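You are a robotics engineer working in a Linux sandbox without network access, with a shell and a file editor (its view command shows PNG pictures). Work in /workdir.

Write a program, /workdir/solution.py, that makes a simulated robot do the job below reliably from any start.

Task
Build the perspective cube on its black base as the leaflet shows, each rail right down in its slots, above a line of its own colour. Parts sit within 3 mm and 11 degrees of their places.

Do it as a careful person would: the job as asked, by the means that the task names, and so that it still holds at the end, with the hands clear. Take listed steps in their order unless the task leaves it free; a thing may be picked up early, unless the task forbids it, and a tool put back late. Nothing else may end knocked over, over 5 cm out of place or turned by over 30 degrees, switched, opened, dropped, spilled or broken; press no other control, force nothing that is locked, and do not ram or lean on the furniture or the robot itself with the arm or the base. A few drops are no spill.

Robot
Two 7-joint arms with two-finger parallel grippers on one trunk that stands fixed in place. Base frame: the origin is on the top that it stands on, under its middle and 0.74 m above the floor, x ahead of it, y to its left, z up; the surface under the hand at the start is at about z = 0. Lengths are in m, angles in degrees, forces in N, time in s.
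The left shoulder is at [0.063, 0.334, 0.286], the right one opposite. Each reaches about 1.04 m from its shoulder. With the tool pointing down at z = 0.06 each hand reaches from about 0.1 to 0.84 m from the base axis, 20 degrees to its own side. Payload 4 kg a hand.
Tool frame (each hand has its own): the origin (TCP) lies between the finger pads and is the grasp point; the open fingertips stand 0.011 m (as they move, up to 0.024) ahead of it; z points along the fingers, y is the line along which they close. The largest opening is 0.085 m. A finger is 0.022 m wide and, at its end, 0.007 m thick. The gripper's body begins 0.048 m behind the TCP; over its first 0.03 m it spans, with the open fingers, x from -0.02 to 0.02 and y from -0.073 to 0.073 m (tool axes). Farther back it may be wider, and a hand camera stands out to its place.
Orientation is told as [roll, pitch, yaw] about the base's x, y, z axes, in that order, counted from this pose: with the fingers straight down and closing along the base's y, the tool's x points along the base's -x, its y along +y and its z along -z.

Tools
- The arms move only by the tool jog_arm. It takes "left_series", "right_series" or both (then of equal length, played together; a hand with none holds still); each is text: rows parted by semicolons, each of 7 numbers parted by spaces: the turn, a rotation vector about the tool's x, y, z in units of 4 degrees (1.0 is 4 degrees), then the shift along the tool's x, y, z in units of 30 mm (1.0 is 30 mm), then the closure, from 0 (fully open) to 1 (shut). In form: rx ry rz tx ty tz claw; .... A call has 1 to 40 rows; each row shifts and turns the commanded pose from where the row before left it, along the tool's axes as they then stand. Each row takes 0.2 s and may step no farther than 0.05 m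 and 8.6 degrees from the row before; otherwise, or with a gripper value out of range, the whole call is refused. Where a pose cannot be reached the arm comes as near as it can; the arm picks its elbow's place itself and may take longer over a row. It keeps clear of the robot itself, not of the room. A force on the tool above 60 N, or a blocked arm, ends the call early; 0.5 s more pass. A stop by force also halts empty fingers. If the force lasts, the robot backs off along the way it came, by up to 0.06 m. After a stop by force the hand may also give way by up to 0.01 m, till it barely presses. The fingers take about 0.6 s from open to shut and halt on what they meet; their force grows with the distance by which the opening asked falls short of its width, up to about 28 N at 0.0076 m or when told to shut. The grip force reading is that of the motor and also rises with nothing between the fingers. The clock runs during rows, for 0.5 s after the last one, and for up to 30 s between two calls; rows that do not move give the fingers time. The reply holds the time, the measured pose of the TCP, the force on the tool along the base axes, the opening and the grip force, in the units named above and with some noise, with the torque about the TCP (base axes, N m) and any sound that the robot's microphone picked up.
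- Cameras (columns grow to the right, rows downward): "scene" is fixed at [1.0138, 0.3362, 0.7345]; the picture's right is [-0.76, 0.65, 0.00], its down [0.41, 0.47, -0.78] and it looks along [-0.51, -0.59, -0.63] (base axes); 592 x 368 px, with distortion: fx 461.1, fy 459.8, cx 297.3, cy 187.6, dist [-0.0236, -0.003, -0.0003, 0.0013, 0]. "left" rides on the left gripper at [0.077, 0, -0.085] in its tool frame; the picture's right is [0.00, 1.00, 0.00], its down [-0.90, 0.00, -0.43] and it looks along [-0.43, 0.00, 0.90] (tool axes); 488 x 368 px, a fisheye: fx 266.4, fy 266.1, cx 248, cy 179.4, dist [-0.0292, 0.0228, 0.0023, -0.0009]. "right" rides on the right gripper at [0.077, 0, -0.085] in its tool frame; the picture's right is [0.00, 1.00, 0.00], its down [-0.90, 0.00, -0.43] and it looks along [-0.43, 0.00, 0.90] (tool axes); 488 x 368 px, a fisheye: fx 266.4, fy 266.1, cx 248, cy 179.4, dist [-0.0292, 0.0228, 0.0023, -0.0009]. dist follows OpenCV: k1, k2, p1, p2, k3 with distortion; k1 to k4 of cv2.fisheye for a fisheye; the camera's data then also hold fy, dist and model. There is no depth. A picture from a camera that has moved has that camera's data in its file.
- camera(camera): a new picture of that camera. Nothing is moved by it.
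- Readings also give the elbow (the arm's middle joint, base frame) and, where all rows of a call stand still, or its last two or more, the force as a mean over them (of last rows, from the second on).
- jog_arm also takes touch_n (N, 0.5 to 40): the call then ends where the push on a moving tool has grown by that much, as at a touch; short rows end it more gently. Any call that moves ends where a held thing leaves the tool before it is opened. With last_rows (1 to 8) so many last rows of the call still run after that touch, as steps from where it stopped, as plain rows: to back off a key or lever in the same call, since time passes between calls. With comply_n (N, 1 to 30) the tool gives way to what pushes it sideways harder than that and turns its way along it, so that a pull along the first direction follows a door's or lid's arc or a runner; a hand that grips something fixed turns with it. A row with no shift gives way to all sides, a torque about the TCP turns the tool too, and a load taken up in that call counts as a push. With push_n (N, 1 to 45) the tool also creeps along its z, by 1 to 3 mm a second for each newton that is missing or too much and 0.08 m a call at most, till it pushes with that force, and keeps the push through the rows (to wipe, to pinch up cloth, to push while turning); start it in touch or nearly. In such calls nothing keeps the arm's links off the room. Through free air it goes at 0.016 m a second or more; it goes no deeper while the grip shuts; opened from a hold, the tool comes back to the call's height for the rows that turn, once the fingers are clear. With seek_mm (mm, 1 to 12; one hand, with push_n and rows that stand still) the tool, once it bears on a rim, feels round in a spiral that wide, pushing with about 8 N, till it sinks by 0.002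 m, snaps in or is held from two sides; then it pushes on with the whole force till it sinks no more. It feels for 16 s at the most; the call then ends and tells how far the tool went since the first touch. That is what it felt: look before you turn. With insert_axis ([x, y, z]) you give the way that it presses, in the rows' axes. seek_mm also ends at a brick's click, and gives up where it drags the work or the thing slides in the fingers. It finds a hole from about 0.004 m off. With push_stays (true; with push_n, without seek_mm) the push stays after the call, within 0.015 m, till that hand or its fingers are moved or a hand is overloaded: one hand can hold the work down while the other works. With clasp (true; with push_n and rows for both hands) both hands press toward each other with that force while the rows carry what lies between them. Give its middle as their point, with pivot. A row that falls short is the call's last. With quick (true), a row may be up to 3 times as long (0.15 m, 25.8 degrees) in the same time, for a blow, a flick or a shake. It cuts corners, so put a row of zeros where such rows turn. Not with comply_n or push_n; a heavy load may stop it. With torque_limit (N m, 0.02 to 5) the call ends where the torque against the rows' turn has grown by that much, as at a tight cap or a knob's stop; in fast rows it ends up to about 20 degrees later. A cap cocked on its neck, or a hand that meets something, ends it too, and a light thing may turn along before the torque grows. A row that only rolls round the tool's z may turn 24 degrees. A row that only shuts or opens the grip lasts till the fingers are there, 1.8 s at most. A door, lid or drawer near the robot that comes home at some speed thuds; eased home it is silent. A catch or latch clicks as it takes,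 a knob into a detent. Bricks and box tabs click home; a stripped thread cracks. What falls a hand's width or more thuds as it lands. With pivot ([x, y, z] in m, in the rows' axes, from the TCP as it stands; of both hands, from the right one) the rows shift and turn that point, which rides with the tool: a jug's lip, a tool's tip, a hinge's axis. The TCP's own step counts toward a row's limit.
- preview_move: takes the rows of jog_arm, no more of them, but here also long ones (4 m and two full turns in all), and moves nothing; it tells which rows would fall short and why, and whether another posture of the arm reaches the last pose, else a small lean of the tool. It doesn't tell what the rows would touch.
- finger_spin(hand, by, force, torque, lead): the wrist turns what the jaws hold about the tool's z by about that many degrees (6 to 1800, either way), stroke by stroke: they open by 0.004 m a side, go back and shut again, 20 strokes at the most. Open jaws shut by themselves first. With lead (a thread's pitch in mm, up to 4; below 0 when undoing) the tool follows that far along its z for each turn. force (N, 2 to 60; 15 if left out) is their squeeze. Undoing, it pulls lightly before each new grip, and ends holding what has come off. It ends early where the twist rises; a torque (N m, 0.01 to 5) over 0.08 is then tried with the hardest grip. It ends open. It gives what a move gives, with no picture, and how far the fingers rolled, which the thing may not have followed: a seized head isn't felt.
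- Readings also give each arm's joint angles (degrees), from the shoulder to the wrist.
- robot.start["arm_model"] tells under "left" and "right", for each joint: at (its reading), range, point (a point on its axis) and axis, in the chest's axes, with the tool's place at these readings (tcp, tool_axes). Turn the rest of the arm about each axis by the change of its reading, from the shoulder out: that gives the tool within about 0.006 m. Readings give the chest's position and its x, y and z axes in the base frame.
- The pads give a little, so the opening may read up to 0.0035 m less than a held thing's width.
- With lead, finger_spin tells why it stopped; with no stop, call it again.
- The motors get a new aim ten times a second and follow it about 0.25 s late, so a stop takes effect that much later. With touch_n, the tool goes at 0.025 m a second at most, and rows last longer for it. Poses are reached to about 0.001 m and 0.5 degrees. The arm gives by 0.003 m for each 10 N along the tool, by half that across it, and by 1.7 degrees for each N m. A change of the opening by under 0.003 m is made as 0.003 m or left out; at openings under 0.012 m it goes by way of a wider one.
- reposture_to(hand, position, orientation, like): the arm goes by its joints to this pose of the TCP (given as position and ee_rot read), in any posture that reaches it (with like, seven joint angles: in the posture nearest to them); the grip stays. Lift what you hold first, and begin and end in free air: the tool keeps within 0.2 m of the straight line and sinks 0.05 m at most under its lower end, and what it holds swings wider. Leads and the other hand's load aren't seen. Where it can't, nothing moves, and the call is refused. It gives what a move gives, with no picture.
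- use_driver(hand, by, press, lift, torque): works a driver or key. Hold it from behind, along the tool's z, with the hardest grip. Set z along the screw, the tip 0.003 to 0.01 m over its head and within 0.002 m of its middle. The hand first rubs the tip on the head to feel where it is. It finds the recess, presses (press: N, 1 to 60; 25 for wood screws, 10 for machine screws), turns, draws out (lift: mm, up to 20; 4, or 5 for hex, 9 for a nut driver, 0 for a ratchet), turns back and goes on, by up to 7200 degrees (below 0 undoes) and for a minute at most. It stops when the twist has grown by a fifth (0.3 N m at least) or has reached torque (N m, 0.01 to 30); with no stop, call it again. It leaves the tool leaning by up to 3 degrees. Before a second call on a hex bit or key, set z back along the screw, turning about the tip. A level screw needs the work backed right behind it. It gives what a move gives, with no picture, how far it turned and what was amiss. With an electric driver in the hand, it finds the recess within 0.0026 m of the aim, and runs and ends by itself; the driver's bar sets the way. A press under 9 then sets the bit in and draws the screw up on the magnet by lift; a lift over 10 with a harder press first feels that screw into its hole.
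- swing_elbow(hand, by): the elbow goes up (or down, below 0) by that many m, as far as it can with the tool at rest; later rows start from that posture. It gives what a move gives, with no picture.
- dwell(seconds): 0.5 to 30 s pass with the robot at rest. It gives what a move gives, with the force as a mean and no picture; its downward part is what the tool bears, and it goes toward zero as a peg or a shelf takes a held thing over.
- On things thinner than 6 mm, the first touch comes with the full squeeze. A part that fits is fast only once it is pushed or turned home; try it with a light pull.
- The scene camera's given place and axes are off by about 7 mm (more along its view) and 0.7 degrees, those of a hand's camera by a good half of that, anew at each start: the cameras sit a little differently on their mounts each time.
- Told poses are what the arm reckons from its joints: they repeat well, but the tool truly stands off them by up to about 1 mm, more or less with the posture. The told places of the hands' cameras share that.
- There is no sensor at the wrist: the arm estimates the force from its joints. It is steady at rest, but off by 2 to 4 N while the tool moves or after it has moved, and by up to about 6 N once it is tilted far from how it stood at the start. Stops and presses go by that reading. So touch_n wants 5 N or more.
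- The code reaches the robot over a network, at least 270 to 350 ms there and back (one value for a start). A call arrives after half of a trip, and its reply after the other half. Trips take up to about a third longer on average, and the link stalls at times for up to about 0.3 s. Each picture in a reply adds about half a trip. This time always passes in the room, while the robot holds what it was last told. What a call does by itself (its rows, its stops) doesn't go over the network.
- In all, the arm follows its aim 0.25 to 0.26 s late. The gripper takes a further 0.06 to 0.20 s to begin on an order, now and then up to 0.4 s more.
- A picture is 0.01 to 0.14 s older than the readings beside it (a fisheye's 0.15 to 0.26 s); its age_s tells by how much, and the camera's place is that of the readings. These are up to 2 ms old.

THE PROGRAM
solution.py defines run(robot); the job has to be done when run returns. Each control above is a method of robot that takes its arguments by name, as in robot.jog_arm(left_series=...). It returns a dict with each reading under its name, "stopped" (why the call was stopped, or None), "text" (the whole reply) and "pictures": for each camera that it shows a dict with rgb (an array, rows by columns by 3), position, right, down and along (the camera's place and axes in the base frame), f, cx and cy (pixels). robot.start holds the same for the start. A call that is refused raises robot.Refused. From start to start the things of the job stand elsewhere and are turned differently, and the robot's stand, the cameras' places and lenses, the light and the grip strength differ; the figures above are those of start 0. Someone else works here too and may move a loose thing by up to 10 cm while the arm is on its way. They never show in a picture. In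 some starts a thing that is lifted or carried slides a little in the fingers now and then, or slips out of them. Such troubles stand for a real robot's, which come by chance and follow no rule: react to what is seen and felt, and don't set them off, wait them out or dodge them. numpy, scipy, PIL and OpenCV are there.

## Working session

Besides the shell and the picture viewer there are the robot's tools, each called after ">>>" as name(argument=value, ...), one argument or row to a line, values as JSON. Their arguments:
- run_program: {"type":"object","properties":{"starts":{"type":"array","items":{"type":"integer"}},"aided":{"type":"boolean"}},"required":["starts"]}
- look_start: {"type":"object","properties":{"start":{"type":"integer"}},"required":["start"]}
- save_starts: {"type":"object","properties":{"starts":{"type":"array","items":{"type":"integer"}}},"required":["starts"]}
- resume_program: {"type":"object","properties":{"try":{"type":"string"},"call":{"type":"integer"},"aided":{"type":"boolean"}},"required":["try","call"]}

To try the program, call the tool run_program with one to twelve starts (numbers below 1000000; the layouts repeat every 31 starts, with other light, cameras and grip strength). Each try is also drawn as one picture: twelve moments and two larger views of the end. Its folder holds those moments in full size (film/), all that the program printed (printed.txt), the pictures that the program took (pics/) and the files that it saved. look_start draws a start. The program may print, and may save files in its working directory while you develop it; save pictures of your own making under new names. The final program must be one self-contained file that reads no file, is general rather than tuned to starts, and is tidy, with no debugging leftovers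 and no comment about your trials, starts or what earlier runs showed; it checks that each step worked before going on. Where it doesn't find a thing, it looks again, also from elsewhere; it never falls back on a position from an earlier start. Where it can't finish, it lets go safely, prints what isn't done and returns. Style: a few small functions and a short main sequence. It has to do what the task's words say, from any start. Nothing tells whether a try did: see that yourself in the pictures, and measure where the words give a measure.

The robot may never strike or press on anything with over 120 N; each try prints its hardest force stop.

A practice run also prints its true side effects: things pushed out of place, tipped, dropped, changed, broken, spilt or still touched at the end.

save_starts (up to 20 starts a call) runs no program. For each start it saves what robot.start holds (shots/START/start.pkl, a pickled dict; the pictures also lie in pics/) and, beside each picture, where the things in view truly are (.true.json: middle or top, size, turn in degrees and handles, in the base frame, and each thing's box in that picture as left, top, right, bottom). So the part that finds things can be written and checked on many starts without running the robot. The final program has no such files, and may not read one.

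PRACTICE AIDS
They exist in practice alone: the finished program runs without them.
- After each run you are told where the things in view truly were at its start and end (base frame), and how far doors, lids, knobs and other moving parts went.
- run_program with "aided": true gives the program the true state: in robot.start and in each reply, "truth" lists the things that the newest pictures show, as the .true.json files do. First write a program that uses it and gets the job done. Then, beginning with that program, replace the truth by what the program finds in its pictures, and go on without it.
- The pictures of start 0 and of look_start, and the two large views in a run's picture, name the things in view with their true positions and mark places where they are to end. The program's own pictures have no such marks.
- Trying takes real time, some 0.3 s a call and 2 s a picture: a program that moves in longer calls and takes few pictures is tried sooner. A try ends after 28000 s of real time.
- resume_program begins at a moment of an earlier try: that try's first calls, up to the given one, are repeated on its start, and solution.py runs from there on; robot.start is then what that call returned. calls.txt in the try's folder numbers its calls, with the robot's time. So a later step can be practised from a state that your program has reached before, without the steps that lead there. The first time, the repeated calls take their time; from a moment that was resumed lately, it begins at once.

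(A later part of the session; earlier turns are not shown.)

```bash
cd /workdir && cat src/10_geom.py src/15_shapes.py src/20_hand.py src/30_view.py
```

```text
"""Builds the perspective cube with the right arm, guided by that arm's hand camera.

The left arm only helps to turn over a rail that has fallen on its side.
Poses are 4 x 4 matrices in the base frame; lengths are in m and angles in degrees.
"""
from dataclasses import dataclass
from functools import cached_property
from itertools import combinations, product

import cv2
import numpy as np
from scipy import ndimage
from scipy.spatial.transform import Rotation

MM = 0.001
inv = np.linalg.inv
norm = np.linalg.norm


class Setback(Exception):
    """A step did not work; the caller may look again and retry."""


# ---------------------------------------------------------------- poses

def unit(vectors):
    return vectors / np.maximum(norm(vectors, axis=-1, keepdims=True), 1e-12)


def shift(x=0.0, y=0.0, z=0.0):
    pose = np.eye(4)
    pose[:3, 3] = x, y, z
    return pose


def turn(x=0.0, y=0.0, z=0.0):
    """The turn by a rotation vector."""
    pose = np.eye(4)
    pose[:3, :3] = cv2.Rodrigues(np.radians([x, y, z]))[0]
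    return pose


def twist(six):
    return shift(*six[:3]) @ turn(*six[3:])


def rotvec(pose):
    return Rotation.from_matrix(pose[:3, :3]).as_rotvec(degrees=True)


def apply(pose, points):
    return np.asarray(points) @ pose[:3, :3].T + pose[:3, 3]


def gap(a, b):
    """Distance and angle between two poses."""
    return norm(a[:3, 3] - b[:3, 3]), norm(rotvec(inv(a) @ b))


def heading(pose):
    """The yaw of a pose, told by its y axis."""
    return np.degrees(np.arctan2(-pose[0, 1], pose[1, 1]))


def angle(cosine):
    return np.degrees(np.arccos(np.clip(cosine, -1, 1)))


def level(pose, within=6):
    """The pose set exactly level, if one of its axes is that near to the vertical."""
    axis = pose[:3, np.abs(pose[2, :3]).argmax()]
    axis = axis * np.sign(axis[2])
    if angle(axis[2]) > within:
        return pose
    return shift(*pose[:3, 3]) @ turn(*np.degrees(np.cross(axis, (0, 0, 1)))) @ shift(*-pose[:3, 3]) @ pose


DOWN = turn(y=180)


# ---------------------------------------------------------------- shapes (sizes in mm)

def box(x, y, z):
    """Two opposite corners of a box. Each size is a range, or a half size about the middle."""
    return MM * np.array([(-s, s) if np.isscalar(s) else sorted(s) for s in (x, y, z)]).T


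def box_edges(corners):
    pairs = combinations(sorted(set(product(*corners.T))), 2)
    return [np.array(pair) for pair in pairs if np.count_nonzero(np.subtract(*pair)) == 1]


def chain(*points):
    return [MM * np.array(pair) for pair in zip(points, points[1:])]


def distances(points, pose, boxes):
    """How far each point is from the nearest of the boxes at a pose."""
    local, boxes = apply(inv(pose), points).T, np.array(boxes)[..., None]
    return norm(np.maximum(np.maximum(boxes[:, 0] - local, local - boxes[:, 1]), 0), axis=1).min(axis=0)


class Shape:
    """Boxes that fill a thing, a cloud of points in them, and points along its edges."""

    def __init__(self, boxes, edges, spacing):
        self.boxes, self.half = boxes, np.abs(boxes).max(axis=(0, 1))
        self.cloud = np.vstack([list(product(*(np.linspace(a, b, 2 + int((b - a) / (9 * MM))) for a, b in c.T)))
                                for c in boxes])
        runs = [np.linspace(a, b, 2 + max(2, int(norm(b - a) / (spacing * MM)))) for a, b in edges]
        self.points = np.vstack([run[1:-1] for run in runs])
        self.directions = np.vstack([[unit(run[1] - run[0])] * (len(run) - 2) for run in runs])


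def block_shape(h=19.9, hole=5.5, slot=4.5, back=9.8, floor=-8):
    """A cube with a hole above and below, and open slots toward its x and its y."""
    side = chain((-h, -h, h), (h, -h, h), (h, -slot, h), (back, -slot, h), (back, slot, h), (h, slot, h), (h, h, h))
    side += chain((h, -slot, h), (h, -slot, floor), (h, slot, floor), (h, slot, h))
    edges = [e for e in box_edges(box(h, h, h)) if e[0, 2] < 0] + side + [e[:, [1, 0, 2]] for e in side]
    edges += box_edges(box(hole, hole, (h, h))) + box_edges(box(hole, hole, (-h, -h)))
    return Shape([box(h, h, h)], edges, spacing=2)


def plain_shape(*boxes):
    return Shape(boxes, [e for corners in boxes for e in box_edges(corners)], spacing=2.5)


def post_shape(h=8.85, end=65, tenon=5.2, taper=76, tip=3.5, top=79):
    """A bar along z with a tapered tenon at each end."""
    edges = box_edges(box(h, h, end))
    for s in (1, -1):
        edges += box_edges(box(tenon, tenon, (s * end, s * end))) + box_edges(box(tip, tip, (s * top, s * top)))
        for x, y in product((1, -1), repeat=2):
            edges += chain(*((x * w, y * w, s * z) for w, z in ((tenon, end), (tenon, taper), (tip, top))))
    return Shape([box(h, h, end), box(tenon, tenon, taper), box(tip, tip, top)], edges, spacing=2.5)


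def base_shape(h=125, line=3.75):
    """The plate, about the middle of its top, with its pegs and its coloured lines."""
    pegs = [box((x - 5, x + 5), (y - 5, y + 5), (0, 12)) for x, y in product((-PITCH, PITCH), repeat=2)]
    lines = [e for y in (PITCH - line, PITCH + line) for s in (1, -1) for e in chain((-76, s * y, 0), (76, s * y, 0))]
    return Shape([box(h, h, (-17, 0))] + pegs, lines + [e[:, [1, 0, 2]] for e in lines], spacing=3)


def fingertip(opening):
    """How far the fingertips stand ahead of the tool's origin; they swing on links."""
    return np.sqrt(0.057 ** 2 - (opening / 2 - 0.006) ** 2) - 0.0327


def finger_boxes(opening):
    """Fingers and palm in the tool's frame."""
    y, tip = opening / 2 / MM, fingertip(opening) / MM
    finger = [(11, 8, tip - 14, tip), (11, 15, tip - 38, tip - 14), (20, 31, -48, tip - 38)]
    return [box(x, (s * y, s * (y + thick)), (a, b)) for x, thick, a, b in finger for s in (1, -1)] + [box(20, 73, (-110, -48))]


PITCH = 85
WRIST_BOXES = [box((-60, 38), 38, (-125, -66)), box((38, 93), 16, (-112, -79)), box((38, 82), 47, (-157, -112)),
               box((38, 66), 47, (-172, -157)), box(45, 45, (-350, -112))]
RAIL = plain_shape(box(64, 9, 9), box((64, 74), 4, 7), box((-74, -64), 4, 7))
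SHAPES = {"base": base_shape(), "block": block_shape(), "red": RAIL, "green": RAIL, "blue": post_shape(),
          "rack": plain_shape(box(22.5, 62.5, 8.5)), "leaflet": plain_shape(box(2, 215, 150))}


# ---------------------------------------------------------------- the arm

class Hand:
    """One arm. It moves in arcs about its shoulder, so the wrist never winds up."""

    OPEN = 0.0853

    def __init__(self, robot, side):
        self.robot, self.side, self.opening = robot, side, self.OPEN
        model = robot.start["arm_model"][side]
        joints = np.vstack([model["point"][1::2], model["tcp"]]) + robot.start["chest position"]
        self.shoulder, self.links = joints[0], norm(np.diff(joints, axis=0), axis=1)
        self.read(robot.start)

    def read(self, reply):
        self.pose = shift(*reply[self.side + "_position"])
        self.pose[:3, :3] = Rotation.from_euler("xyz", reply[self.side + "_ee_rot"], degrees=True).as_matrix()
        self.pose = self.pose @ DOWN
        self.width, self.stopped = reply[self.side + "_width"], reply["stopped"]
        self.joints = reply[self.side + "_joint angles"]
        self.reply = reply  #DBG

    def margin(self, pose):
        """By how many degrees the joints stay inside a safe range at a pose, with the elbow up."""
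        upper, fore, hand = self.links
        reach = apply(pose, (0, 0, -hand)) - self.shoulder
        span, along = norm(reach), unit(reach)
        bend = angle((span ** 2 - upper ** 2 - fore ** 2) / (2 * upper * fore))
        left, rise = unit(np.cross((0, 0, 1), along)), np.radians(angle((span ** 2 + fore ** 2 - upper ** 2) / (2 * span * fore)))
        forearm = np.cos(rise) * along - np.sin(rise) * np.cross(along, left)
        hinge, flex = unit(np.cross(forearm, pose[:3, 2])), angle(forearm @ pose[:3, 2])
        return min(bend - 24, 2 * (143 - bend), flex - 10, 110 - flex, 100 - angle(hinge @ left), angle(hinge @ pose[:3, 1]) - 25)

    def to_polar(self, pose):
        """Bearing and distance from the shoulder, height, wrist turn (0 to 360) and tilt."""
        x, y = pose[:2, 3] - self.shoulder[:2]
        bearing, yaw = np.degrees(np.arctan2(y, x)), heading(pose)
        return np.r_[bearing, np.hypot(x, y), pose[2, 3], (yaw - bearing) % 360, rotvec(turn(z=-yaw) @ pose @ DOWN)]

    def from_polar(self, bearing, distance, height, wrist=180.0, *tilt):
        return (shift(*self.shoulder[:2], height) @ turn(z=bearing) @ shift(distance)
                @ turn(z=wrist) @ turn(*tilt) @ DOWN)

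    def path(self, start, end, pace=1.0):
        """Poses from start to end, one for each row; they slow down toward the end."""
        a, b = self.to_polar(start), self.to_polar(end)
        b[3] += 360 * round((a[3] - b[3]) / 360) * (gap(start, end)[1] < 20)
        coarse = [self.from_polar(*(a + s * (b - a))) for s in np.linspace(0, 1, 9)]
        rows = 8 * max(max(d / 0.045, t / 8) for d, t in map(gap, coarse, coarse[1:])) / pace
        left = [r for r in np.r_[0, 0.12, 0.5 + np.arange(rows)] if r < rows - 0.05 or r == 0]
        return [self.from_polar(*(b + r / max(rows, 1e-6) * (a - b))) for r in left[::-1]]

    def play(self, poses, **options):
        steps, claw = [inv(a) @ b for a, b in zip([self.pose] + poses, poses)], 1 - self.opening / self.OPEN
        rows = [" ".join("%.5f" % v for v in (*rotvec(s) / 4, *s[:3, 3] / 0.03, claw)) for s in steps]
        for first in range(0, len(rows), 40):
            self.read(self.robot.jog_arm(**{self.side + "_series": ";".join(rows[first:first + 40])}, **options))
            if self.stopped:
                break
        note("jog", len(rows), options, "off", apply(inv(poses[-1]), self.pose[:3, 3]) / MM, rotvec(inv(poses[-1]) @ self.pose), "w %.1f" % (self.width / MM), "F", self.reply[self.side + "_contact_force"], "J", np.round(self.reply[self.side + "_joint angles"]).astype(int), self.stopped)  #DBG

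    def move(self, *goals, pace=1.0):
        """Moves through free air, comes to rest and checks that it got there."""
        self.play([p for a, b in zip((self.pose,) + goals, goals) for p in self.path(a, b, pace)] + [goals[-1]] * 2)
        if gap(self.pose, goals[-1])[0] > 2 * MM and not self.stopped:
            self.play(self.path(self.pose, goals[-1]) + [goals[-1]] * 2)
        distance, turned = gap(self.pose, goals[-1])
        if self.stopped or distance > 6 * MM or turned > 3:
            raise Setback("the arm did not get there (%s)" % self.stopped)

    def feel(self, goal, force):
        """Moves slowly toward a pose until it meets that force; returns how far it fell short."""
        self.play(self.path(self.pose, goal, pace=0.08), touch_n=force)
        return gap(self.pose, goal)[0]

    def set_opening(self, opening):
        self.opening = opening
        self.play([self.pose] * 3)

    def swing(self, pose):
        """Goes by the joints to a pose high in free air, and arrives with the elbow upright."""
        bearing, _, _, wrist, *_ = self.to_polar(pose).tolist()
        orientation = Rotation.from_matrix((pose @ DOWN)[:3, :3]).as_euler("xyz", degrees=True)
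        try:
            self.read(self.robot.reposture_to(hand=self.side, position=pose[:3, 3].tolist(), orientation=orientation.tolist(),
                                              like=[bearing, 10, 0, 85, 0, 85, wrist - 180]))
        except self.robot.Refused:
            note("SWING REFUSED")  #DBG
            self.read(self.robot.swing_elbow(hand=self.side, by=0.3))
        note("jog swing J", np.round(self.joints).astype(int), "off %.1f" % (gap(self.pose, pose)[0] / MM), self.stopped)  #DBG


# ---------------------------------------------------------------- pictures

def camera_pose(picture):
    pose = shift(*picture["position"])
    pose[:3, :3] = Rotation.from_matrix(np.array([picture[k] for k in ("right", "down", "along")]).T).as_matrix()
    return pose


def hidden(points, eye, pose, boxes):
    """Which points the boxes at a pose hide from an eye."""
    points, eye, boxes = apply(inv(pose), points).T, apply(inv(pose), eye)[:, None], np.array(boxes)[..., None]
    with np.errstate(divide="ignore", invalid="ignore"):
        a, b = (boxes[:, 0] + 0.3 * MM - points) / (eye - points), (boxes[:, 1] - 0.3 * MM - points) / (eye - points)
    enter, leave = np.minimum(a, b).max(axis=1), np.maximum(a, b).min(axis=1)
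    return ((leave > np.maximum(enter, 0)) & (enter < 1)).any(axis=0)


def sample(image, pixels):
    """The picture's values at an array of pixel places, rows by columns by 2."""
    return cv2.remap(image, pixels.astype(np.float32), None, cv2.INTER_LINEAR, borderMode=cv2.BORDER_REPLICATE)


class View:
    """A picture of the hand camera, with the pose that the tool had."""

    def __init__(self, picture, tool, mount, balance, opening):
        self.lens, self.tool, self.mount, self.balance, self.fingers = picture, tool, mount, balance, finger_boxes(opening)
        self.rgb = cv2.GaussianBlur(picture["rgb"].astype(np.float32), (0, 0), 0.5)
        grey = self.rgb.mean(axis=2, keepdims=True)
        self.image = (grey + 2 * (self.rgb - grey)) / np.percentile(grey, 75)

    @property
    def camera(self):
        return self.tool @ self.mount

    def project(self, points):
        """The pixels of points given in the camera's frame."""
        radius = np.maximum(norm(points[..., :2], axis=-1), 1e-9)
        theta = np.arctan2(radius, points[..., 2])
        scale = theta * np.polyval([*self.lens["dist"][::-1], 1], theta ** 2) / radius
        return points[..., :2] * scale[..., None] * (self.lens["f"], self.lens["fy"]) + (self.lens["cx"], self.lens["cy"])

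    def sees(self, points, parts=()):
        """Which points (base frame) lie in the picture and behind neither the fingers nor the parts."""
        size = np.array(self.rgb.shape[1::-1])
        off = self.project(apply(inv(self.camera), points)) - size / 2
        seen = (np.abs(off) < size / 2 - 6).all(axis=1) & (norm(off, axis=1) < 0.9 * norm(size / 2))
        for pose, boxes in [(self.tool, self.fingers)] + [(part.pose, part.shape.boxes) for part in parts]:
            seen[seen] = ~hidden(points[seen], self.camera[:3, 3], pose, boxes)
        return seen

    def in_line(self, part, others):
        """The others that lie near enough to the line of sight to hide some of a part."""
        line = np.linspace(part.centre, self.camera[:3, 3], 20)
        return [other for other in others if other is not part and
                norm(line - other.centre, axis=1).min() < norm(part.shape.half) + norm(other.shape.half)]

    def outline(self, part, others, seen_as):
        """A part's visible edge points, their pixels and the normals there."""
        visible = self.sees(apply(part.pose, part.shape.points), [part, *self.in_line(part, others)])
        points, directions = part.shape.points[visible], part.shape.directions[visible]
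        pixels = self.project(apply(seen_as, points))
        along = self.project(apply(seen_as, points + MM * directions)) - pixels
        return points, pixels, unit(along)[:, ::-1] * (-1, 1)

    def find_edges(self, pixels, normals, reach):
        """The offset of the clearest edge along each normal; NaN where there is none."""
        if not len(pixels):
            return np.zeros(0)
        offsets = np.arange(-reach - 1, reach + 1.01, 0.25)
        profiles = sample(self.image, pixels[:, None] + offsets[:, None] * normals[:, None])
        steps, offsets = norm(profiles[:, 6:] - profiles[:, :-6], axis=2), offsets[3:-3]
        left, middle, right = steps[:, :-2], steps[:, 1:-1], steps[:, 2:]
        peaks = (middle >= left) & (middle > right) & (middle > 0.05)
        best = (peaks * np.sqrt(middle) * (1 - 0.5 * (offsets[1:-1] / reach) ** 2)).argmax(axis=1)
        a, b, c, found = (v[np.arange(len(best)), best] for v in (left, middle, right, peaks))
        return np.where(found, offsets[best + 1] + 0.125 * (c - a) / np.maximum(2 * b - a - c, 1e-9), np.nan)

    @cached_property
    def edge_maps(self):
        """How clearly an edge runs near each pixel, for eight directions of its normal."""
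        dx, dy = (cv2.Sobel(self.image, -1, *order) / 8 for order in ((1, 0), (0, 1)))
        slopes = np.array([norm(np.cos(a) * dx + np.sin(a) * dy, axis=2) for a in np.arange(8) * np.pi / 8])
        maps = np.tanh(np.maximum(slopes - np.roll(slopes, 4, axis=0), 0) / 0.06).astype(np.float32)
        return np.array([cv2.GaussianBlur(m, (0, 0), 0.8) for m in maps])

    @cached_property
    def colours(self):
        """How strongly each pixel shows each colour; for wood, how warm its tone is."""
        red, green, blue = np.log(cv2.GaussianBlur(self.rgb, (0, 0), 0.7) * self.balance + 8).transpose(2, 0, 1)
        return {"red": np.clip((red - green - 0.4) / 0.3, 0, 1) * (red - green > 1.5 * (green - blue)),
                "green": np.clip((np.minimum(green - red, green - blue) - 0.15) / 0.2, 0, 1),
                "blue": np.clip((blue - (red + green) / 2 - 0.17) / 0.15, 0, 1),
                "wood": (2 * red - green - blue) * (red > green) * (green - blue > np.maximum(0.05, 0.6 * (red - green))),
                "light": np.exp(np.minimum(red, blue))}
```

```bash
cd /workdir && cat src/40_fit.py src/50_find.py src/55_cube.py
```

```text
# ---------------------------------------------------------------- fitting shapes to pictures

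@dataclass(eq=False)
class Part:
    kind: str
    pose: np.ndarray
    quality: float = 0.0
    misses: int = 0

    @property
    def shape(self):
        return SHAPES[self.kind]

    @property
    def centre(self):
        return self.pose[:3, 3]


def align(part, views, others, seen_as, spread, reaches):
    """Finds unknowns, each within about its spread, that lay a part's edges on those of the views.

    seen_as(unknowns, view) is the part's pose in that camera. Also returns the share of edges that fit."""
    x, spread = np.zeros(len(spread)), np.array(spread)
    for reach in reaches:
        misfits, slopes = [np.zeros(0)], [np.zeros((0, len(x)))]
        for view in views:
            points, pixels, normals = view.outline(part, others, seen_as(x, view))
            moved = np.array([view.project(apply(seen_as(x + 0.01 * d, view), points)) for d in np.diag(spread)])
            slopes.append(100 * ((moved - pixels) * normals).sum(axis=2).T)
            misfits.append(view.find_edges(pixels, normals, reach))
        misfit, slope = np.concatenate(misfits), np.vstack(slopes)
        count, found, step = len(misfit), ~np.isnan(misfit), np.zeros(len(x))
        misfit, slope = misfit[found], slope[found]
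        for _ in range(6):
            weighted = slope.T / (1 + ((misfit - slope @ step) / (0.3 * reach)) ** 2)
            step = np.linalg.solve(weighted @ slope + np.eye(len(x)), weighted @ misfit - x / spread)
        x += step * spread
    return x, np.exp(-((misfit - slope @ step) / 0.7) ** 2).sum() / (count + 10)


def colour_share(part, views, others):
    """How much of a rail's or a post's middle line shows its colour; 1 for other things."""
    shown, seen = 1.0, 1
    for view in views if part.kind in ("red", "green", "blue") else ():
        line = apply(part.pose, np.outer(np.linspace(-0.059, 0.059, 12), part.shape.half == part.shape.half.max()))
        values = sample(view.colours[part.kind], view.project(apply(inv(view.camera), line))[None])[0]
        visible = view.sees(line, view.in_line(part, others))
        shown, seen = shown + values[visible].sum(), seen + visible.sum()
    return shown / seen


def refit(part, views, others, spread, about=None, reaches=(4, 2.5, 1.5, 1.5)):
    """The part as the views show it. spread: mm and degrees along the axes of the frame `about`."""
    about = shift(*part.centre) if about is None else about
    others = [other for other in others if other is not part]

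    def moved(x):
        return about @ twist(x) @ inv(about) @ part.pose

    x, quality = align(part, views, others, lambda x, view: inv(view.camera) @ moved(x),
                       np.multiply(spread, [MM] * 3 + [1] * 3), reaches)
    seen = Part(part.kind, moved(x), quality, part.misses)
    seen.quality *= min(1, colour_share(seen, views, others) / 0.45)
    return seen


def turn_right_way(part, views, others):
    """Turns a part to the look-alike position that its slots, holes or tongues bear out; says if that was another."""
    def evidence(way):
        total, turned = 0.0, Part(part.kind, part.pose @ way)
        for view in views:
            _, pixels, normals = view.outline(turned, others, inv(view.camera) @ turned.pose)
            total += (np.nan_to_num(np.exp(-(view.find_edges(pixels, normals, 1.5) / 0.9) ** 2)) - 0.45).sum()
        return total + 4 * (gap(way, turn())[1] < 1)

    others = [other for other in others if other is not part]
    way = max(MISTAKABLE[part.kind], key=evidence)
    part.pose = part.pose @ way
    return gap(way, turn())[1] > 1


def best_guesses(kind, poses, offsets, views, others, count=3):
    """Tries each pose at each offset against the edges of the views; returns the likeliest as parts."""
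    guesses = []
    for pose in poses:
        total, seen = np.zeros(len(offsets)), 10
        for view in views:
            seen_as = inv(view.camera) @ pose
            points, _, normals = (a[::2] for a in view.outline(Part(kind, pose), others, seen_as))
            pixels = view.project(apply(seen_as, points) + (offsets @ view.camera[:3, :3])[:, None])
            u, v = np.clip(np.rint(pixels), 0, np.array(view.rgb.shape[1::-1]) - 1).astype(int).transpose(2, 0, 1)
            direction = np.rint(np.arctan2(normals[:, 1], normals[:, 0]) / np.pi * 8).astype(int) % 8
            total, seen = total + view.edge_maps[direction, v, u].sum(axis=1), seen + len(points)
        guesses.append(Part(kind, shift(*offsets[total.argmax()]) @ pose, total.max() / seen))
    return sorted(guesses, key=lambda guess: -guess.quality)[:count]


def grid(*ranges):
    """All points of a grid; each range is (from, to, step) in mm."""
    return MM * np.array(list(product(*(np.arange(a, b + step / 2, step) for a, b, step in ranges))))


def calibrate(base, views, others=()):
    """Finds how the camera truly sits on the hand, and where the base is, from views of the base."""
    mount = views[0].mount
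    x, quality = align(base, views, others,
                       lambda x, view: inv(view.tool @ twist(x[:6]) @ mount) @ base.pose @ twist(x[6:]),
                       [6 * MM] * 3 + [1] * 3 + [10 * MM, 10 * MM, 0.1 * MM, 0.02, 0.02, 3], (12, 8, 5, 3, 2, 1.5, 1.5))
    mount[:] = twist(x[:6]) @ mount
    base.pose, base.quality = base.pose @ twist(x[6:]), quality


def balance_colours(base, views):
    """Takes out the colour cast of light and camera, so that the base looks grey."""
    points = apply(base.pose, grid((-60, 60, 24), (-60, 60, 24), (0, 0, 1)))
    tones = [sample(view.rgb, view.project(apply(inv(view.camera), points))[None])[0][view.sees(points)] for view in views]
    tone = np.median(np.vstack(tones), axis=0)
    for view in views:
        view.balance[:] = tone.mean() / tone
        del view.colours


# ---------------------------------------------------------------- finding things

CELL = 3
PLAN = grid((0, 720, CELL), (-900, 330, CELL), (0, 0, 1)).reshape(720 // CELL + 1, -1, 3)
TRAY_TOP, BASE_TOP = 0.009, 0.027


def layer(views, colour, height, share=50, plan=PLAN):
    """A map of a level plane: how much of a colour each cell shows, as a percentile over the views."""
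    cells, maps = (plan + (0, 0, height)).reshape(-1, 3), []
    for view in views:
        values = sample(view.colours[colour], view.project(apply(inv(view.camera), cells)).reshape(len(plan), -1, 2))
        seen = unit(view.camera[:3, 3] - cells)[:, 2] > 0.62
        seen[seen] = view.sees(cells[seen])
        maps.append(np.where(seen, values.ravel(), np.inf))
    maps, count = np.sort(maps, axis=0), np.isfinite(maps).sum(axis=0)
    values = np.where(count > 1, maps[(count - 1) * share // 100, np.arange(len(cells))], 0)
    return values.reshape(plan.shape[:2]).astype(np.float32)


def footprint(yaw, *rectangles):
    """A filter that averages a map over rectangles (x range, y range in mm) turned by a yaw."""
    size = int(np.abs(rectangles).max() * 1.42 / CELL)
    cells = apply(turn(z=-yaw), grid(*[(-size * CELL, size * CELL, CELL)] * 2, (0, 0, 1)))[:, :2] / MM
    inside = np.any([((cells >= low) & (cells <= high)).all(axis=1) for low, high in map(np.transpose, rectangles)], axis=0)
    return (inside / inside.sum()).reshape(2 * size + 1, -1).astype(np.float32)


def peaks(scores, yaws, least, apart):
    """Level poses at the local maxima of one score map for each yaw, the highest first."""
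    best = np.max(scores, axis=0)
    best = best + 0.01 * ndimage.gaussian_filter(best, 3)
    cells = np.argwhere((best == ndimage.maximum_filter(best, 2 * (apart // CELL) + 1)) & (best > least))
    return [shift(*PLAN[i, j]) @ turn(z=yaws[np.argmax([score[i, j] for score in scores])])
            for i, j in sorted(cells, key=lambda cell: -best[tuple(cell)])]


def find_base(views):
    """The base, turned so that its green lines run along its x."""
    yaws, along, sides = range(-90, 90, 3), (-75, 75), [(-PITCH - 6, -PITCH + 6), (PITCH - 6, PITCH + 6)]
    red, green = (layer(views, colour, BASE_TOP, 100) for colour in ("red", "green"))
    scores = [np.min([cv2.filter2D(green, -1, footprint(yaw, (along, side))) for side in sides]
                     + [cv2.filter2D(red, -1, footprint(yaw, (side, along))) for side in sides], axis=0) for yaw in yaws]
    found = peaks(scores, yaws, 0.25, 100)
    return Part("base", shift(z=BASE_TOP) @ found[0]) if found else None


def nearest_views(views, point, count=4):
    views = [view for view in views if view.sees(point[None])[0]]
    return sorted(views, key=lambda view: norm((view.camera[:3, 3] - point) * (1, 1, 0.5)))[:count]


def block_places(views):
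    """Rough places for blocks, the likeliest first: each as a spot, ways to lie there, and offsets to try."""
    upright = [turn(z=yaw) for yaw in range(0, 360, 10)]
    tumbled = [way @ turn(x=x, y=y) for x, y in ((0, 90), (0, -90), (90, 0), (-90, 0), (0, 180)) for way in upright]
    tilted = [turn(x=x, y=y) @ way for x, y in ((0, 20), (0, -20), (20, 0), (-20, 0)) for way in upright]
    askew = [way @ turn(y=y) for y in (90, 180) for way in tilted]
    for height, ways, count in ((0.029, upright, 24), (0.029, tilted, 14), (0.029, tumbled, 14), (0.047, upright + tumbled, 14),
                                (0.038, tilted + askew, 14), (0.056, tilted + askew, 14), (0.076, upright + tumbled, 14)):
        tone = layer(views, "wood", height + 0.009)
        wood = np.clip((tone - np.median(tone[tone > 0.2])) / 0.45, 0, 1)
        score = cv2.filter2D(wood, -1, footprint(0, [(-13, 13)] * 2)) - 0.5 * ndimage.uniform_filter(wood, 31)
        for spot in peaks([score], [0], 0.2, 12)[:count]:
            yield shift(z=height) @ spot, ways, grid((-12, 12, 2), (-12, 12, 2), (-9, 5, 4.5))


def bar_places(kind, views, known):
    """The same for rails or posts: lying, standing, or leaning in any way."""
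    lying, yaws = layer(views, kind, 0.022), range(0, 180, 4)
    scores = [cv2.filter2D(lying, -1, footprint(yaw, [(-64, 64), (-8, 8)])) for yaw in yaws]
    along = turn(y=90 * (kind == "blue"))
    for spot in peaks(scores, yaws, 0.6, 12):
        ways = [turn(z=yaw) @ turn(x=roll) @ along for yaw in (-2, 0, 2) for roll in (0, 90)]
        yield shift(z=0.018) @ spot, ways, grid((-10, 10, 2), (-10, 10, 2), (-9, 18, 4.5))
    if kind == "blue":
        score = ndimage.uniform_filter(np.min([layer(views, kind, z) for z in (0.06, 0.09, 0.12)], axis=0), 4)
        for spot in peaks([score], [0], 0.25, 18):
            yield shift(z=0.092) @ spot, [turn(z=yaw) for yaw in range(0, 90, 15)], grid((-6, 6, 2), (-6, 6, 2), (-18, 18, 3))
    for spot in stray_lines(kind, views, known):
        ways = [turn(0, *aside) @ turn(x=roll) @ along for aside in product(range(-12, 13, 6), repeat=2) for roll in (0, 30, 60)]
        yield spot, ways, grid((-9, 9, 3), (-9, 9, 3), (-15, 15, 3))


def stray_lines(kind, views, known):
    """Poses whose x runs through space that shows a colour for which no known part accounts."""
    for view in views:
        stray = view.colours[kind].copy()
        for part in known:
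            if part.kind == kind and view.sees(part.centre[None])[0]:
                pixels = view.project(apply(inv(view.camera) @ part.pose, part.shape.cloud))
                cv2.fillConvexPoly(stray, cv2.convexHull(np.rint(pixels).astype(np.int32)), 0)
        view.colours["stray"] = cv2.GaussianBlur(stray, (0, 0), 4)
    size, ways = 2 * CELL * MM, [turn(z=yaw) @ turn(y=pitch) for yaw in range(0, 360, 5) for pitch in range(0, 90, 6)]
    volume = np.dstack([layer(views, "stray", z, 40, PLAN[::2, ::2]) for z in np.arange(0, 0.26, size)])
    cells, run = np.argwhere(volume > 0.4), grid((-60, 60, 15), (0, 0, 1), (0, 0, 1)) / size
    scores = np.array([ndimage.map_coordinates(volume, (cells[:, None] + apply(way, run)).T, order=1).mean(axis=0) for way in ways])
    for _ in range(10):
        if scores.max(initial=0) > 0.35:
            way, cell = np.unravel_index(scores.argmax(), scores.shape)
            yield shift(*PLAN[0, 0] + cells[cell] * size) @ ways[way]
            scores[:, norm(cells - cells[cell], axis=1) < 3.5] = 0


def overlap(a, b):
    """Whether two parts would fill much of the same space."""
    return (distances(apply(b.pose, b.shape.cloud) + (0, 0, 0.004 * (a.kind == "base")), a.pose, a.shape.boxes) == 0).mean() > 0.2


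def rests(part, others):
    """Whether a part lies on the table or on one of the others, and fills the space of none."""
    cloud = apply(part.pose, part.shape.cloud)
    borne = cloud[:, 2].min() < 0.02 or any(distances(cloud, other.pose, other.shape.boxes).min() < 0.006 for other in others)
    return borne and cloud[:, 2].min() > -0.006 and not any(overlap(other, part) for other in others)


def find_parts(kind, views, known, wanted):
    """Up to so many parts of a kind that the views show, other than those known."""
    found, likely = list(known), []
    for spot, ways, offsets in block_places(views) if kind == "block" else bar_places(kind, views, found):
        near = nearest_views(views, spot[:3, 3])
        if len(near) < 2 or any(overlap(part, Part(kind, spot @ ways[0])) for part in found if part.kind != "base"):
            continue
        guesses = best_guesses(kind, [spot @ way for way in ways], offsets, near[:3], found)
        fits = [refit(guess, near, found, (4, 4, 4, tilt, tilt, 8), reaches=(3, 2, 2, 1.5, 1.5))
                for guess in guesses for tilt in (0.3, 8)]
        part = max(fits, key=lambda fit: fit.quality + 0.06 * (np.abs(fit.pose[2, :3]).max() > 0.999))
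        if part.quality > 0.48 and rests(part, found):
            (found if part.quality > 0.58 else likely).append(part)
        if len(found) == len(known) + wanted:
            break
    for part in sorted(likely, key=lambda fit: -fit.quality):
        if rests(part, found):
            found.append(part)
    return found[len(known):][:wanted]


def find_leaflet(views, base):
    """The leaflet leans back from a foot that shows as a long bright edge behind the base."""
    light, yaws = layer(views, "light", 0) * (PLAN[..., 0] < base.centre[0] + 0.05), range(-45, 46, 3)
    light /= np.median(light[light > 0])
    scores = [(cv2.filter2D(light, -1, footprint(yaw, [(-12, 0), (-210, 210)]))
               - cv2.filter2D(light, -1, footprint(yaw, [(0, 12), (-210, 210)]))) * (PLAN[..., 0] < base.centre[0])
              for yaw in yaws]
    return [Part("leaflet", foot @ turn(y=-31) @ shift(z=0.15)) for foot in peaks(scores, yaws, 0.3, 200)[:1]]


def find_racks(posts):
    """Each rack holds two posts upright, 0.08 m apart."""
    pairs = [(a.centre, b.centre) for a, b in combinations(posts, 2) if abs(norm(a.centre - b.centre) - 0.08) < 0.005]
    return [Part("rack", shift(*(a + b)[:2] / 2, 0.018) @ turn(z=np.degrees(np.arctan2(a[0] - b[0], b[1] - a[1])))) for a, b in pairs]


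# ---------------------------------------------------------------- the cube

CUBE_TURNS = [turn(*vector) for vector in Rotation.create_group("O").as_rotvec(degrees=True)]
ALIKE = {"block": [turn()],
         "blue": [t for t in CUBE_TURNS if abs(t[2, 2]) > 0.5],
         **dict.fromkeys(("red", "green"), [t for t in CUBE_TURNS if abs(t[0, 0] * t[2, 2]) > 0.5])}
SPUN = {"block": [t for t in CUBE_TURNS if t[2, 2] > 0.5],
        "blue": ALIKE["blue"],
        **dict.fromkeys(("red", "green"), [t for t in CUBE_TURNS if abs(t[0, 0]) > 0.5])}
MISTAKABLE = {"block": CUBE_TURNS, "blue": [turn()], **dict.fromkeys(("red", "green"), [turn(), turn(x=90)])}


@dataclass(eq=False)
class Seat:
    """A place for a part. Its anchors are points on the parts of the seats that bear it."""
    name: str
    kind: str
    on_base: np.ndarray
    anchors: list = ()
    depth: float = 0.014
    part: Part = None

    def pose(self, base):
        """Where the part is to go. A rail starts from the better seen block, and takes half its direction from the base."""
        pose = base.pose @ self.on_base
        points = [apply(seat.part.pose, MM * np.array(point))[:2] for seat, point in self.anchors]
        if len(points) == 1:
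            pose[:2, 3] = points[0]
        elif points:
            span = (points[1] - points[0] + 0.14 * pose[:2, 0]) / 2
            better = np.argmax([seat.part.quality for seat, _ in self.anchors])
            pose = shift(*points[better] + (0.5 - better) * span, pose[2, 3]) @ turn(z=np.degrees(np.arctan2(*span[::-1])))
        return pose

    def accept(self, part, base):
        """Counts a part as built in if it sits here, right down."""
        target = base.pose @ self.on_base
        for pose in [part.pose @ way for way in ALIKE[self.kind] if part.kind == self.kind]:
            off = pose[:3, 3] - target[:3, 3]
            if norm(off[:2]) < 5 * MM and -8 * MM < off[2] < 6 * MM and gap(pose, target)[1] < 10:
                self.part, part.pose = part, shift(z=-off[2]) @ level(pose, 2 if self.kind == "blue" else 10)


def leaflet_order():
    """The seats in the order of the leaflet: blocks, rails, posts, top blocks, top rails."""
    def at(k, x, z):
        return turn(z=90 * k) @ shift(x * MM, -PITCH * MM, z * MM)

    def rails(name, blocks, z):
        return [Seat("%s %s rail %d" % (name, kind, k // 2 + 1), kind, at(k, 0, z),
                     [(blocks[k], (15, 0, 0)), (blocks[(k + 1) % 4], (0, 15, 0))], 0.028)
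                for k, kind in ((0, "green"), (2, "green"), (1, "red"), (3, "red"))]

    feet = [Seat("bottom block %d" % (k + 1), "block", at(k, -PITCH, 20)) for k in range(4)]
    posts = [Seat("post %d" % (k + 1), "blue", at(k, -PITCH, 105), [(feet[k], (0, 0, 20))]) for k in range(4)]
    tops = [Seat("top block %d" % (k + 1), "block", at(k, -PITCH, 190), [(posts[k], (0, 0, 75))]) for k in range(4)]
    return feet + rails("bottom", feet, 20) + posts + tops + rails("top", tops, 190)
```

```bash
cd /workdir && cat src/60_bench.py src/65_grips.py
```

```text
# ---------------------------------------------------------------- the bench: what is where, and safe moves

class Bench:
    """What the robot knows of the work, and the looks and moves that depend on it."""

    def __init__(self, robot):
        self.robot, self.hand, self.helper = robot, Hand(robot, "right"), Hand(robot, "left")
        self.told_mount = inv(self.hand.pose) @ camera_pose(robot.start["pictures"]["right"])
        self.mount, self.balance = self.told_mount.copy(), np.ones(3, np.float32)
        self.seats, self.base, self.loose, self.standing, self.spots = leaflet_order(), None, [], [], []
        self.held, self.in_hand, self.taken_from, self.tried = None, None, None, []

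    @property
    def built(self):
        return [seat.part for seat in self.seats if seat.part]

    @property
    def empty_seats(self):
        return [seat for seat in self.seats if not seat.part]

    @property
    def parts(self):
        return [self.base] * bool(self.base) + self.standing + self.built + self.loose

    def look(self):
        picture = self.robot.camera(camera="right")["pictures"]["right"]
        self.hand.pose = camera_pose(picture) @ inv(self.told_mount)
        keep(self, picture)  #DBG
        return View(picture, self.hand.pose, self.mount, self.balance, self.hand.width)

    def look_from(self, poses):
        views = []
        for pose in poses:
            self.hand.move(pose)
            views.append(self.look())
        return views

    def obstacles(self, *but):
        return np.vstack([np.zeros((0, 3))] + [apply(p.pose, p.shape.cloud) for p in self.parts if p not in but])

    def room(self, pose, opening, cloud, load=None):
        """The distance from the hand at a pose, and from its load, to a cloud of points."""
        near = cloud[distances(cloud, pose, [box(130, 110, (-350, 190))]) == 0]
        gaps = [distances(near, pose, finger_boxes(opening) + WRIST_BOXES)]
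        if load:
            gaps.append(distances(near, pose @ self.in_hand, load.shape.boxes))
        lowest = min(apply(pose, list(product(*corners.T)))[:, 2].min() for corners in WRIST_BOXES)
        return min(np.min(gaps, initial=0.05), lowest - TRAY_TOP)

    def raised(self, pose, height):
        """The pose at another height, moved in or out and set more upright as far as the arm's reach asks."""
        bearing, distance, _, wrist, *tilt = self.hand.to_polar(pose)
        poses = (self.hand.from_polar(bearing, distance + out, height, wrist, *np.multiply(tilt, share))
                 for share in (1, 0.5, 0) for step in np.arange(0, 0.2, 0.01) for out in (-step, step))
        return next((p for p in poses if self.hand.margin(p) > 0), shift(z=height - pose[2, 3]) @ pose)

    def route(self, start, goal):
        """Way points up, across and down, at the lowest height that keeps well clear of everything, or clear enough."""
        hand, cloud = self.hand, self.obstacles()
        opening, margin = max(hand.opening, hand.width), min(hand.margin(start), 0)
        up, down = (min(0.012, 0.7 * self.room(pose, opening, cloud, self.held) - 0.001) for pose in (start, goal))
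        heights = np.arange(max(start[2, 3], goal[2, 3]), 0.48, 0.015)
        for (slack, share), height in product(((5, 1), (5, 0.5), (25, 1), (25, 0.5)), heights):
            first, second = self.raised(start, height), self.raised(goal, height)
            if all(hand.margin(pose) > margin - slack and self.room(pose, opening, cloud, self.held) >= share * least
                   for a, b, least in ((first, second, 0.02), (start, first, up), (second, goal, down))
                   for pose in hand.path(a, b, pace=0.4)):
                return first, second, goal
        raise Setback("there is no clear way")

    def travel(self, goal):
        """Goes to a pose. The empty hand swings round high up, which keeps the elbow from drifting."""
        hand = self.hand
        if not self.held:
            here, there = (np.clip(hand.to_polar(pose)[:4], (-180, 0.33, 0.36, 30), (180, 0.33, 0.36, 330))
                           for pose in (hand.pose, goal))
            hand.move(*self.route(hand.pose, hand.from_polar(*here)))
            for stage in np.linspace(here, there, 2 + int(abs(here[0] - there[0]) / 70))[int(abs(hand.joints[2]) < 60):]:
                hand.swing(hand.from_polar(*stage))
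        hand.move(*self.route(hand.pose, goal))


def overview(hand, attempt):
    """Tool poses from which the camera covers all that the arm can reach; others for each attempt."""
    height, aside = 0.32 + 0.02 * (attempt % 3), (0, 8, -8, 4)[attempt % 4]
    return ([hand.from_polar(bearing + aside, 0.35, height) for bearing in (-64, -32, 0, 32, 64)]
            + [hand.from_polar(bearing - aside, 0.51, height, 180, 0, 8, 0) for bearing in (56, 32, 6, -20, -44)])


def locate_base(bench, views):
    """Finds the empty base and calibrates the camera on it, with closer looks from all sides."""
    base = find_base(views)
    if not base:
        raise Setback("the base was not found")
    calibrate(base, views)
    close = [shift(*base.centre[:2], z) @ turn(z=yaw) @ turn(y=pitch) @ DOWN @ shift(-0.025)
             for yaw, pitch, z in ((60, 0, 0.3), (130, -18, 0.15), (180, -8, 0.1), (230, -18, 0.15), (300, 0, 0.22))]
    calibrate(base, views + bench.look_from(close))
    balance_colours(base, views)
    bench.base, bench.standing = base, find_leaflet(views, base)
    note("base", show(bench.base), "mount", (bench.mount - bench.told_mount)[:3, 3] / MM, bench.balance)  #DBG


def follow_base(bench, views):
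    """Checks where the base is; if it has been moved, what is built on it has gone along."""
    guesses = [bench.base] + [Part("base", found.pose @ turn(z=yaw)) for found in [find_base(views)] if found
                              for yaw in (0, 180) if gap(found.pose @ turn(z=yaw), bench.base.pose)[1] < 90]
    fits = [refit(guess, views, bench.built, (5, 5, 0.1, 0.02, 0.02, 2), reaches=(5, 3, 2, 1.5)) for guess in guesses]
    seen = max(fits, key=lambda fit: fit.quality)
    note("base again", *map(show, fits))  #DBG
    if seen.quality > 0.55:
        bench.base.pose = seen.pose
        for seat in bench.seats:
            if seat.part and gap(seat.part.pose, seen.pose @ seat.on_base)[0] > 0.004:
                seat.part.pose = seen.pose @ seat.on_base


def take_stock(bench, views):
    """Checks the parts that were known, and looks for the others."""
    parts = []
    for part in bench.built + bench.loose:
        near = nearest_views(views, part.centre)
        seen = refit(part, near, bench.parts, (2, 2, 2, 3, 3, 3))
        note("again", show(seen), "moved %.1f" % (norm(seen.centre - part.centre) / MM), len(near))  #DBG
        if part in bench.loose:
            parts += [seen] * int(seen.quality > 0.48)
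        elif not near or seen.quality > 0.3:
            parts.append(part if gap(seen.pose, part.pose)[0] < 0.005 else seen)
    known = len(parts)
    for kind in ("blue", "red", "green", "block"):
        missing = sum(seat.kind == kind for seat in bench.seats) - sum(part.kind == kind for part in parts)
        parts += find_parts(kind, views, [bench.base] + bench.standing + parts, missing) if missing else []
    for part in parts[known:]:
        turn_right_way(part, nearest_views(views, part.centre), [bench.base] + parts)
    for part in parts:
        if part not in bench.built:
            part.pose = level(part.pose, 8)
    for seat in bench.seats:
        seat.part = None
        for part in parts:
            seat.accept(part, bench.base)
    bench.loose = [part for part in parts if part not in bench.built]
    for part in bench.loose:  #DBG
        note("found", show(part), against_truth(part))  #DBG


def survey(bench, attempt):
    """Looks over the whole bench from above."""
    poses = overview(bench.hand, attempt)
    bench.travel(poses[0])
    bench.hand.opening = Hand.OPEN
    views = bench.look_from(poses)
    (follow_base if bench.base else locate_base)(bench, views)
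    take_stock(bench, views)
    if not bench.spots:
        bench.standing += find_racks([part for part in bench.loose if part.kind == "blue"])
        bench.spots = [np.r_[part.centre[:2], TRAY_TOP] for part in bench.loose
                       if abs(bottom(part.kind, part.pose) - TRAY_TOP) < 0.003 and part.kind != "blue"]


# ---------------------------------------------------------------- choosing a part and a grip

HOVER, PLAY = 0.065, 0.010


def thickness(kind):
    return 0.040 if kind == "block" else 0.018


def bottom(kind, pose):
    return apply(pose, SHAPES[kind].cloud)[:, 2].min()


def grips(kind, pose):
    """Poses of the tool on a part, in its frame, that take it from above; each with what speaks against it."""
    upright = max(CUBE_TURNS, key=lambda way: (pose @ way)[2, 2])
    half = np.abs(upright[:3, :3].T) @ SHAPES[kind].half
    height, depth = 0.035 * (half[2] > 0.05), (0.001 if kind == "block" else 0.006) - fingertip(thickness(kind))
    return [(60 * abs(along) + 300 * shallow,
             upright @ turn(z=yaw) @ shift(along, 0, height) @ turn(y=pitch) @ DOWN @ shift(z=depth - shallow))
            for yaw in (0, 90, 180, 270) if half[1 - yaw // 90 % 2] < 0.03
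            for pitch in (0, -10, -20, -30, -35, -40, -45, 10, 20, 30, 45, 60)
            for along in ((0, -0.015, 0.015) if half[yaw // 90 % 2] > 0.05 else (0,)) for shallow in (0, 0.005)]


def off_the_floor(kind, pose, grip):
    """The grip, drawn back until the fingertips clear what the part lies on."""
    tips = apply(pose @ grip, [(x, 0, fingertip(thickness(kind))) for x in (-0.011, 0.011)])
    lack = max(bottom(kind, pose) + 0.003 - tips[:, 2].min(), 0)
    return grip @ shift(z=-lack / max(-(pose @ grip)[2, 2], 0.3))


def strain(bench, kind, tool, hover, cloud):
    """How awkward it is to come from a hovering pose and work at a tool pose; infinite if it can't be done."""
    tilt, poses = angle(-tool[2, 2]), (tool, shift(z=0.03) @ tool, hover)
    if tilt > 62 or abs(tool[2, 1]) > 0.5:
        return np.inf
    margin = min(map(bench.hand.margin, poses))
    room = min(bench.room(pose, thickness(kind) + PLAY, cloud) for pose in poses) if margin > 0 else 0
    if room < 0.001:
        return np.inf
    return tilt / 10 + tool[2, 0] + 2 * max(0, 1 - margin / 20) ** 2 + 8 * max(0, 1 - room / 0.02) ** 2


def staleness(bench, tool):
    """What speaks against taking hold at a tool pose where that was tried before."""
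    tries = sum(norm((tool - other) * (1, 1, 1, 20)) < 0.3 for other in bench.tried)
    return 2 * tries if tries < 3 else np.inf


def choose(bench, parts, target, ways):
    """Which of the parts is easiest to bring to a target pose, which way round, and with which grip."""
    best, choice = np.inf, None
    for part in parts:
        kind, cloud = part.kind, bench.obstacles(part)
        sets = [(cost + strain(bench, kind, target @ grip, shift(z=HOVER) @ target @ grip, cloud), grip)
                for cost, grip in grips(kind, target)]
        for (cost, grip), way in product(sorted(sets, key=lambda entry: entry[0]), ways):
            cost += 3 * norm(part.centre - target[:3, 3]) + part.misses
            if cost < best:
                grip = off_the_floor(kind, part.pose @ way, grip)
                tool = part.pose @ way @ grip
                cost += strain(bench, kind, tool, tool @ shift(z=-HOVER), cloud) + staleness(bench, tool)
                if cost < best:
                    best, choice = cost, (part, way, grip)
    if choice:  #DBG
        note("chose", show(choice[0]), "cost %.1f" % best, "pitch %.0f" % np.degrees(np.arcsin((target @ choice[2])[2, 0])), "yaw %.0f" % heading(target @ choice[2]), "tips", apply(choice[2], (0, 0, fingertip(thickness(kind)))) / MM)  #DBG
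    return choice


def can_take(bench, part, pose):
    """Whether a part at a pose can be taken with a grip that would also serve at a seat."""
    kind, cloud = part.kind, bench.obstacles(part)
    tools = (pose @ off_the_floor(kind, pose, grip) for _, grip in grips(kind, turn()) if grip[2, 0] < 0.1)
    return any(strain(bench, kind, tool, tool @ shift(z=-HOVER), cloud) < np.inf for tool in tools)


def resting_poses(bench, part):
    """Free places to lay a part down so that it can be taken again, with its right side up if possible.

    Their order changes each time that the part is handled."""
    kind, side, cloud, handled = part.kind, turn(y=-90), bench.obstacles(part), part.misses // 2
    spots = np.roll(sorted(bench.spots, key=lambda spot: -norm(cloud - spot, axis=1).min())[:5], -handled, axis=0)
    poses = [rack.pose @ shift(0, y, 0.074) for rack in bench.standing for y in (-0.04, 0.04)
             if (kind, rack.kind) == ("blue", "rack")]
    poses += [shift(*spot) @ shift(z=thickness(kind) / 2) @ turn(z=yaw + 90 * handled) @ lie
              for lie in {"block": (turn(), side), "blue": (side,)}.get(kind, (turn(),))
              for spot in spots for yaw in range(90, 450, 30)]
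    for pose in poses:
        above = cloud[cloud[:, 2] > bottom(kind, pose) + (0.016 if pose[2, 3] > 0.08 else 0)]
        if distances(above, pose, part.shape.boxes).min() > 0.016 and can_take(bench, part, pose):
            yield pose
```

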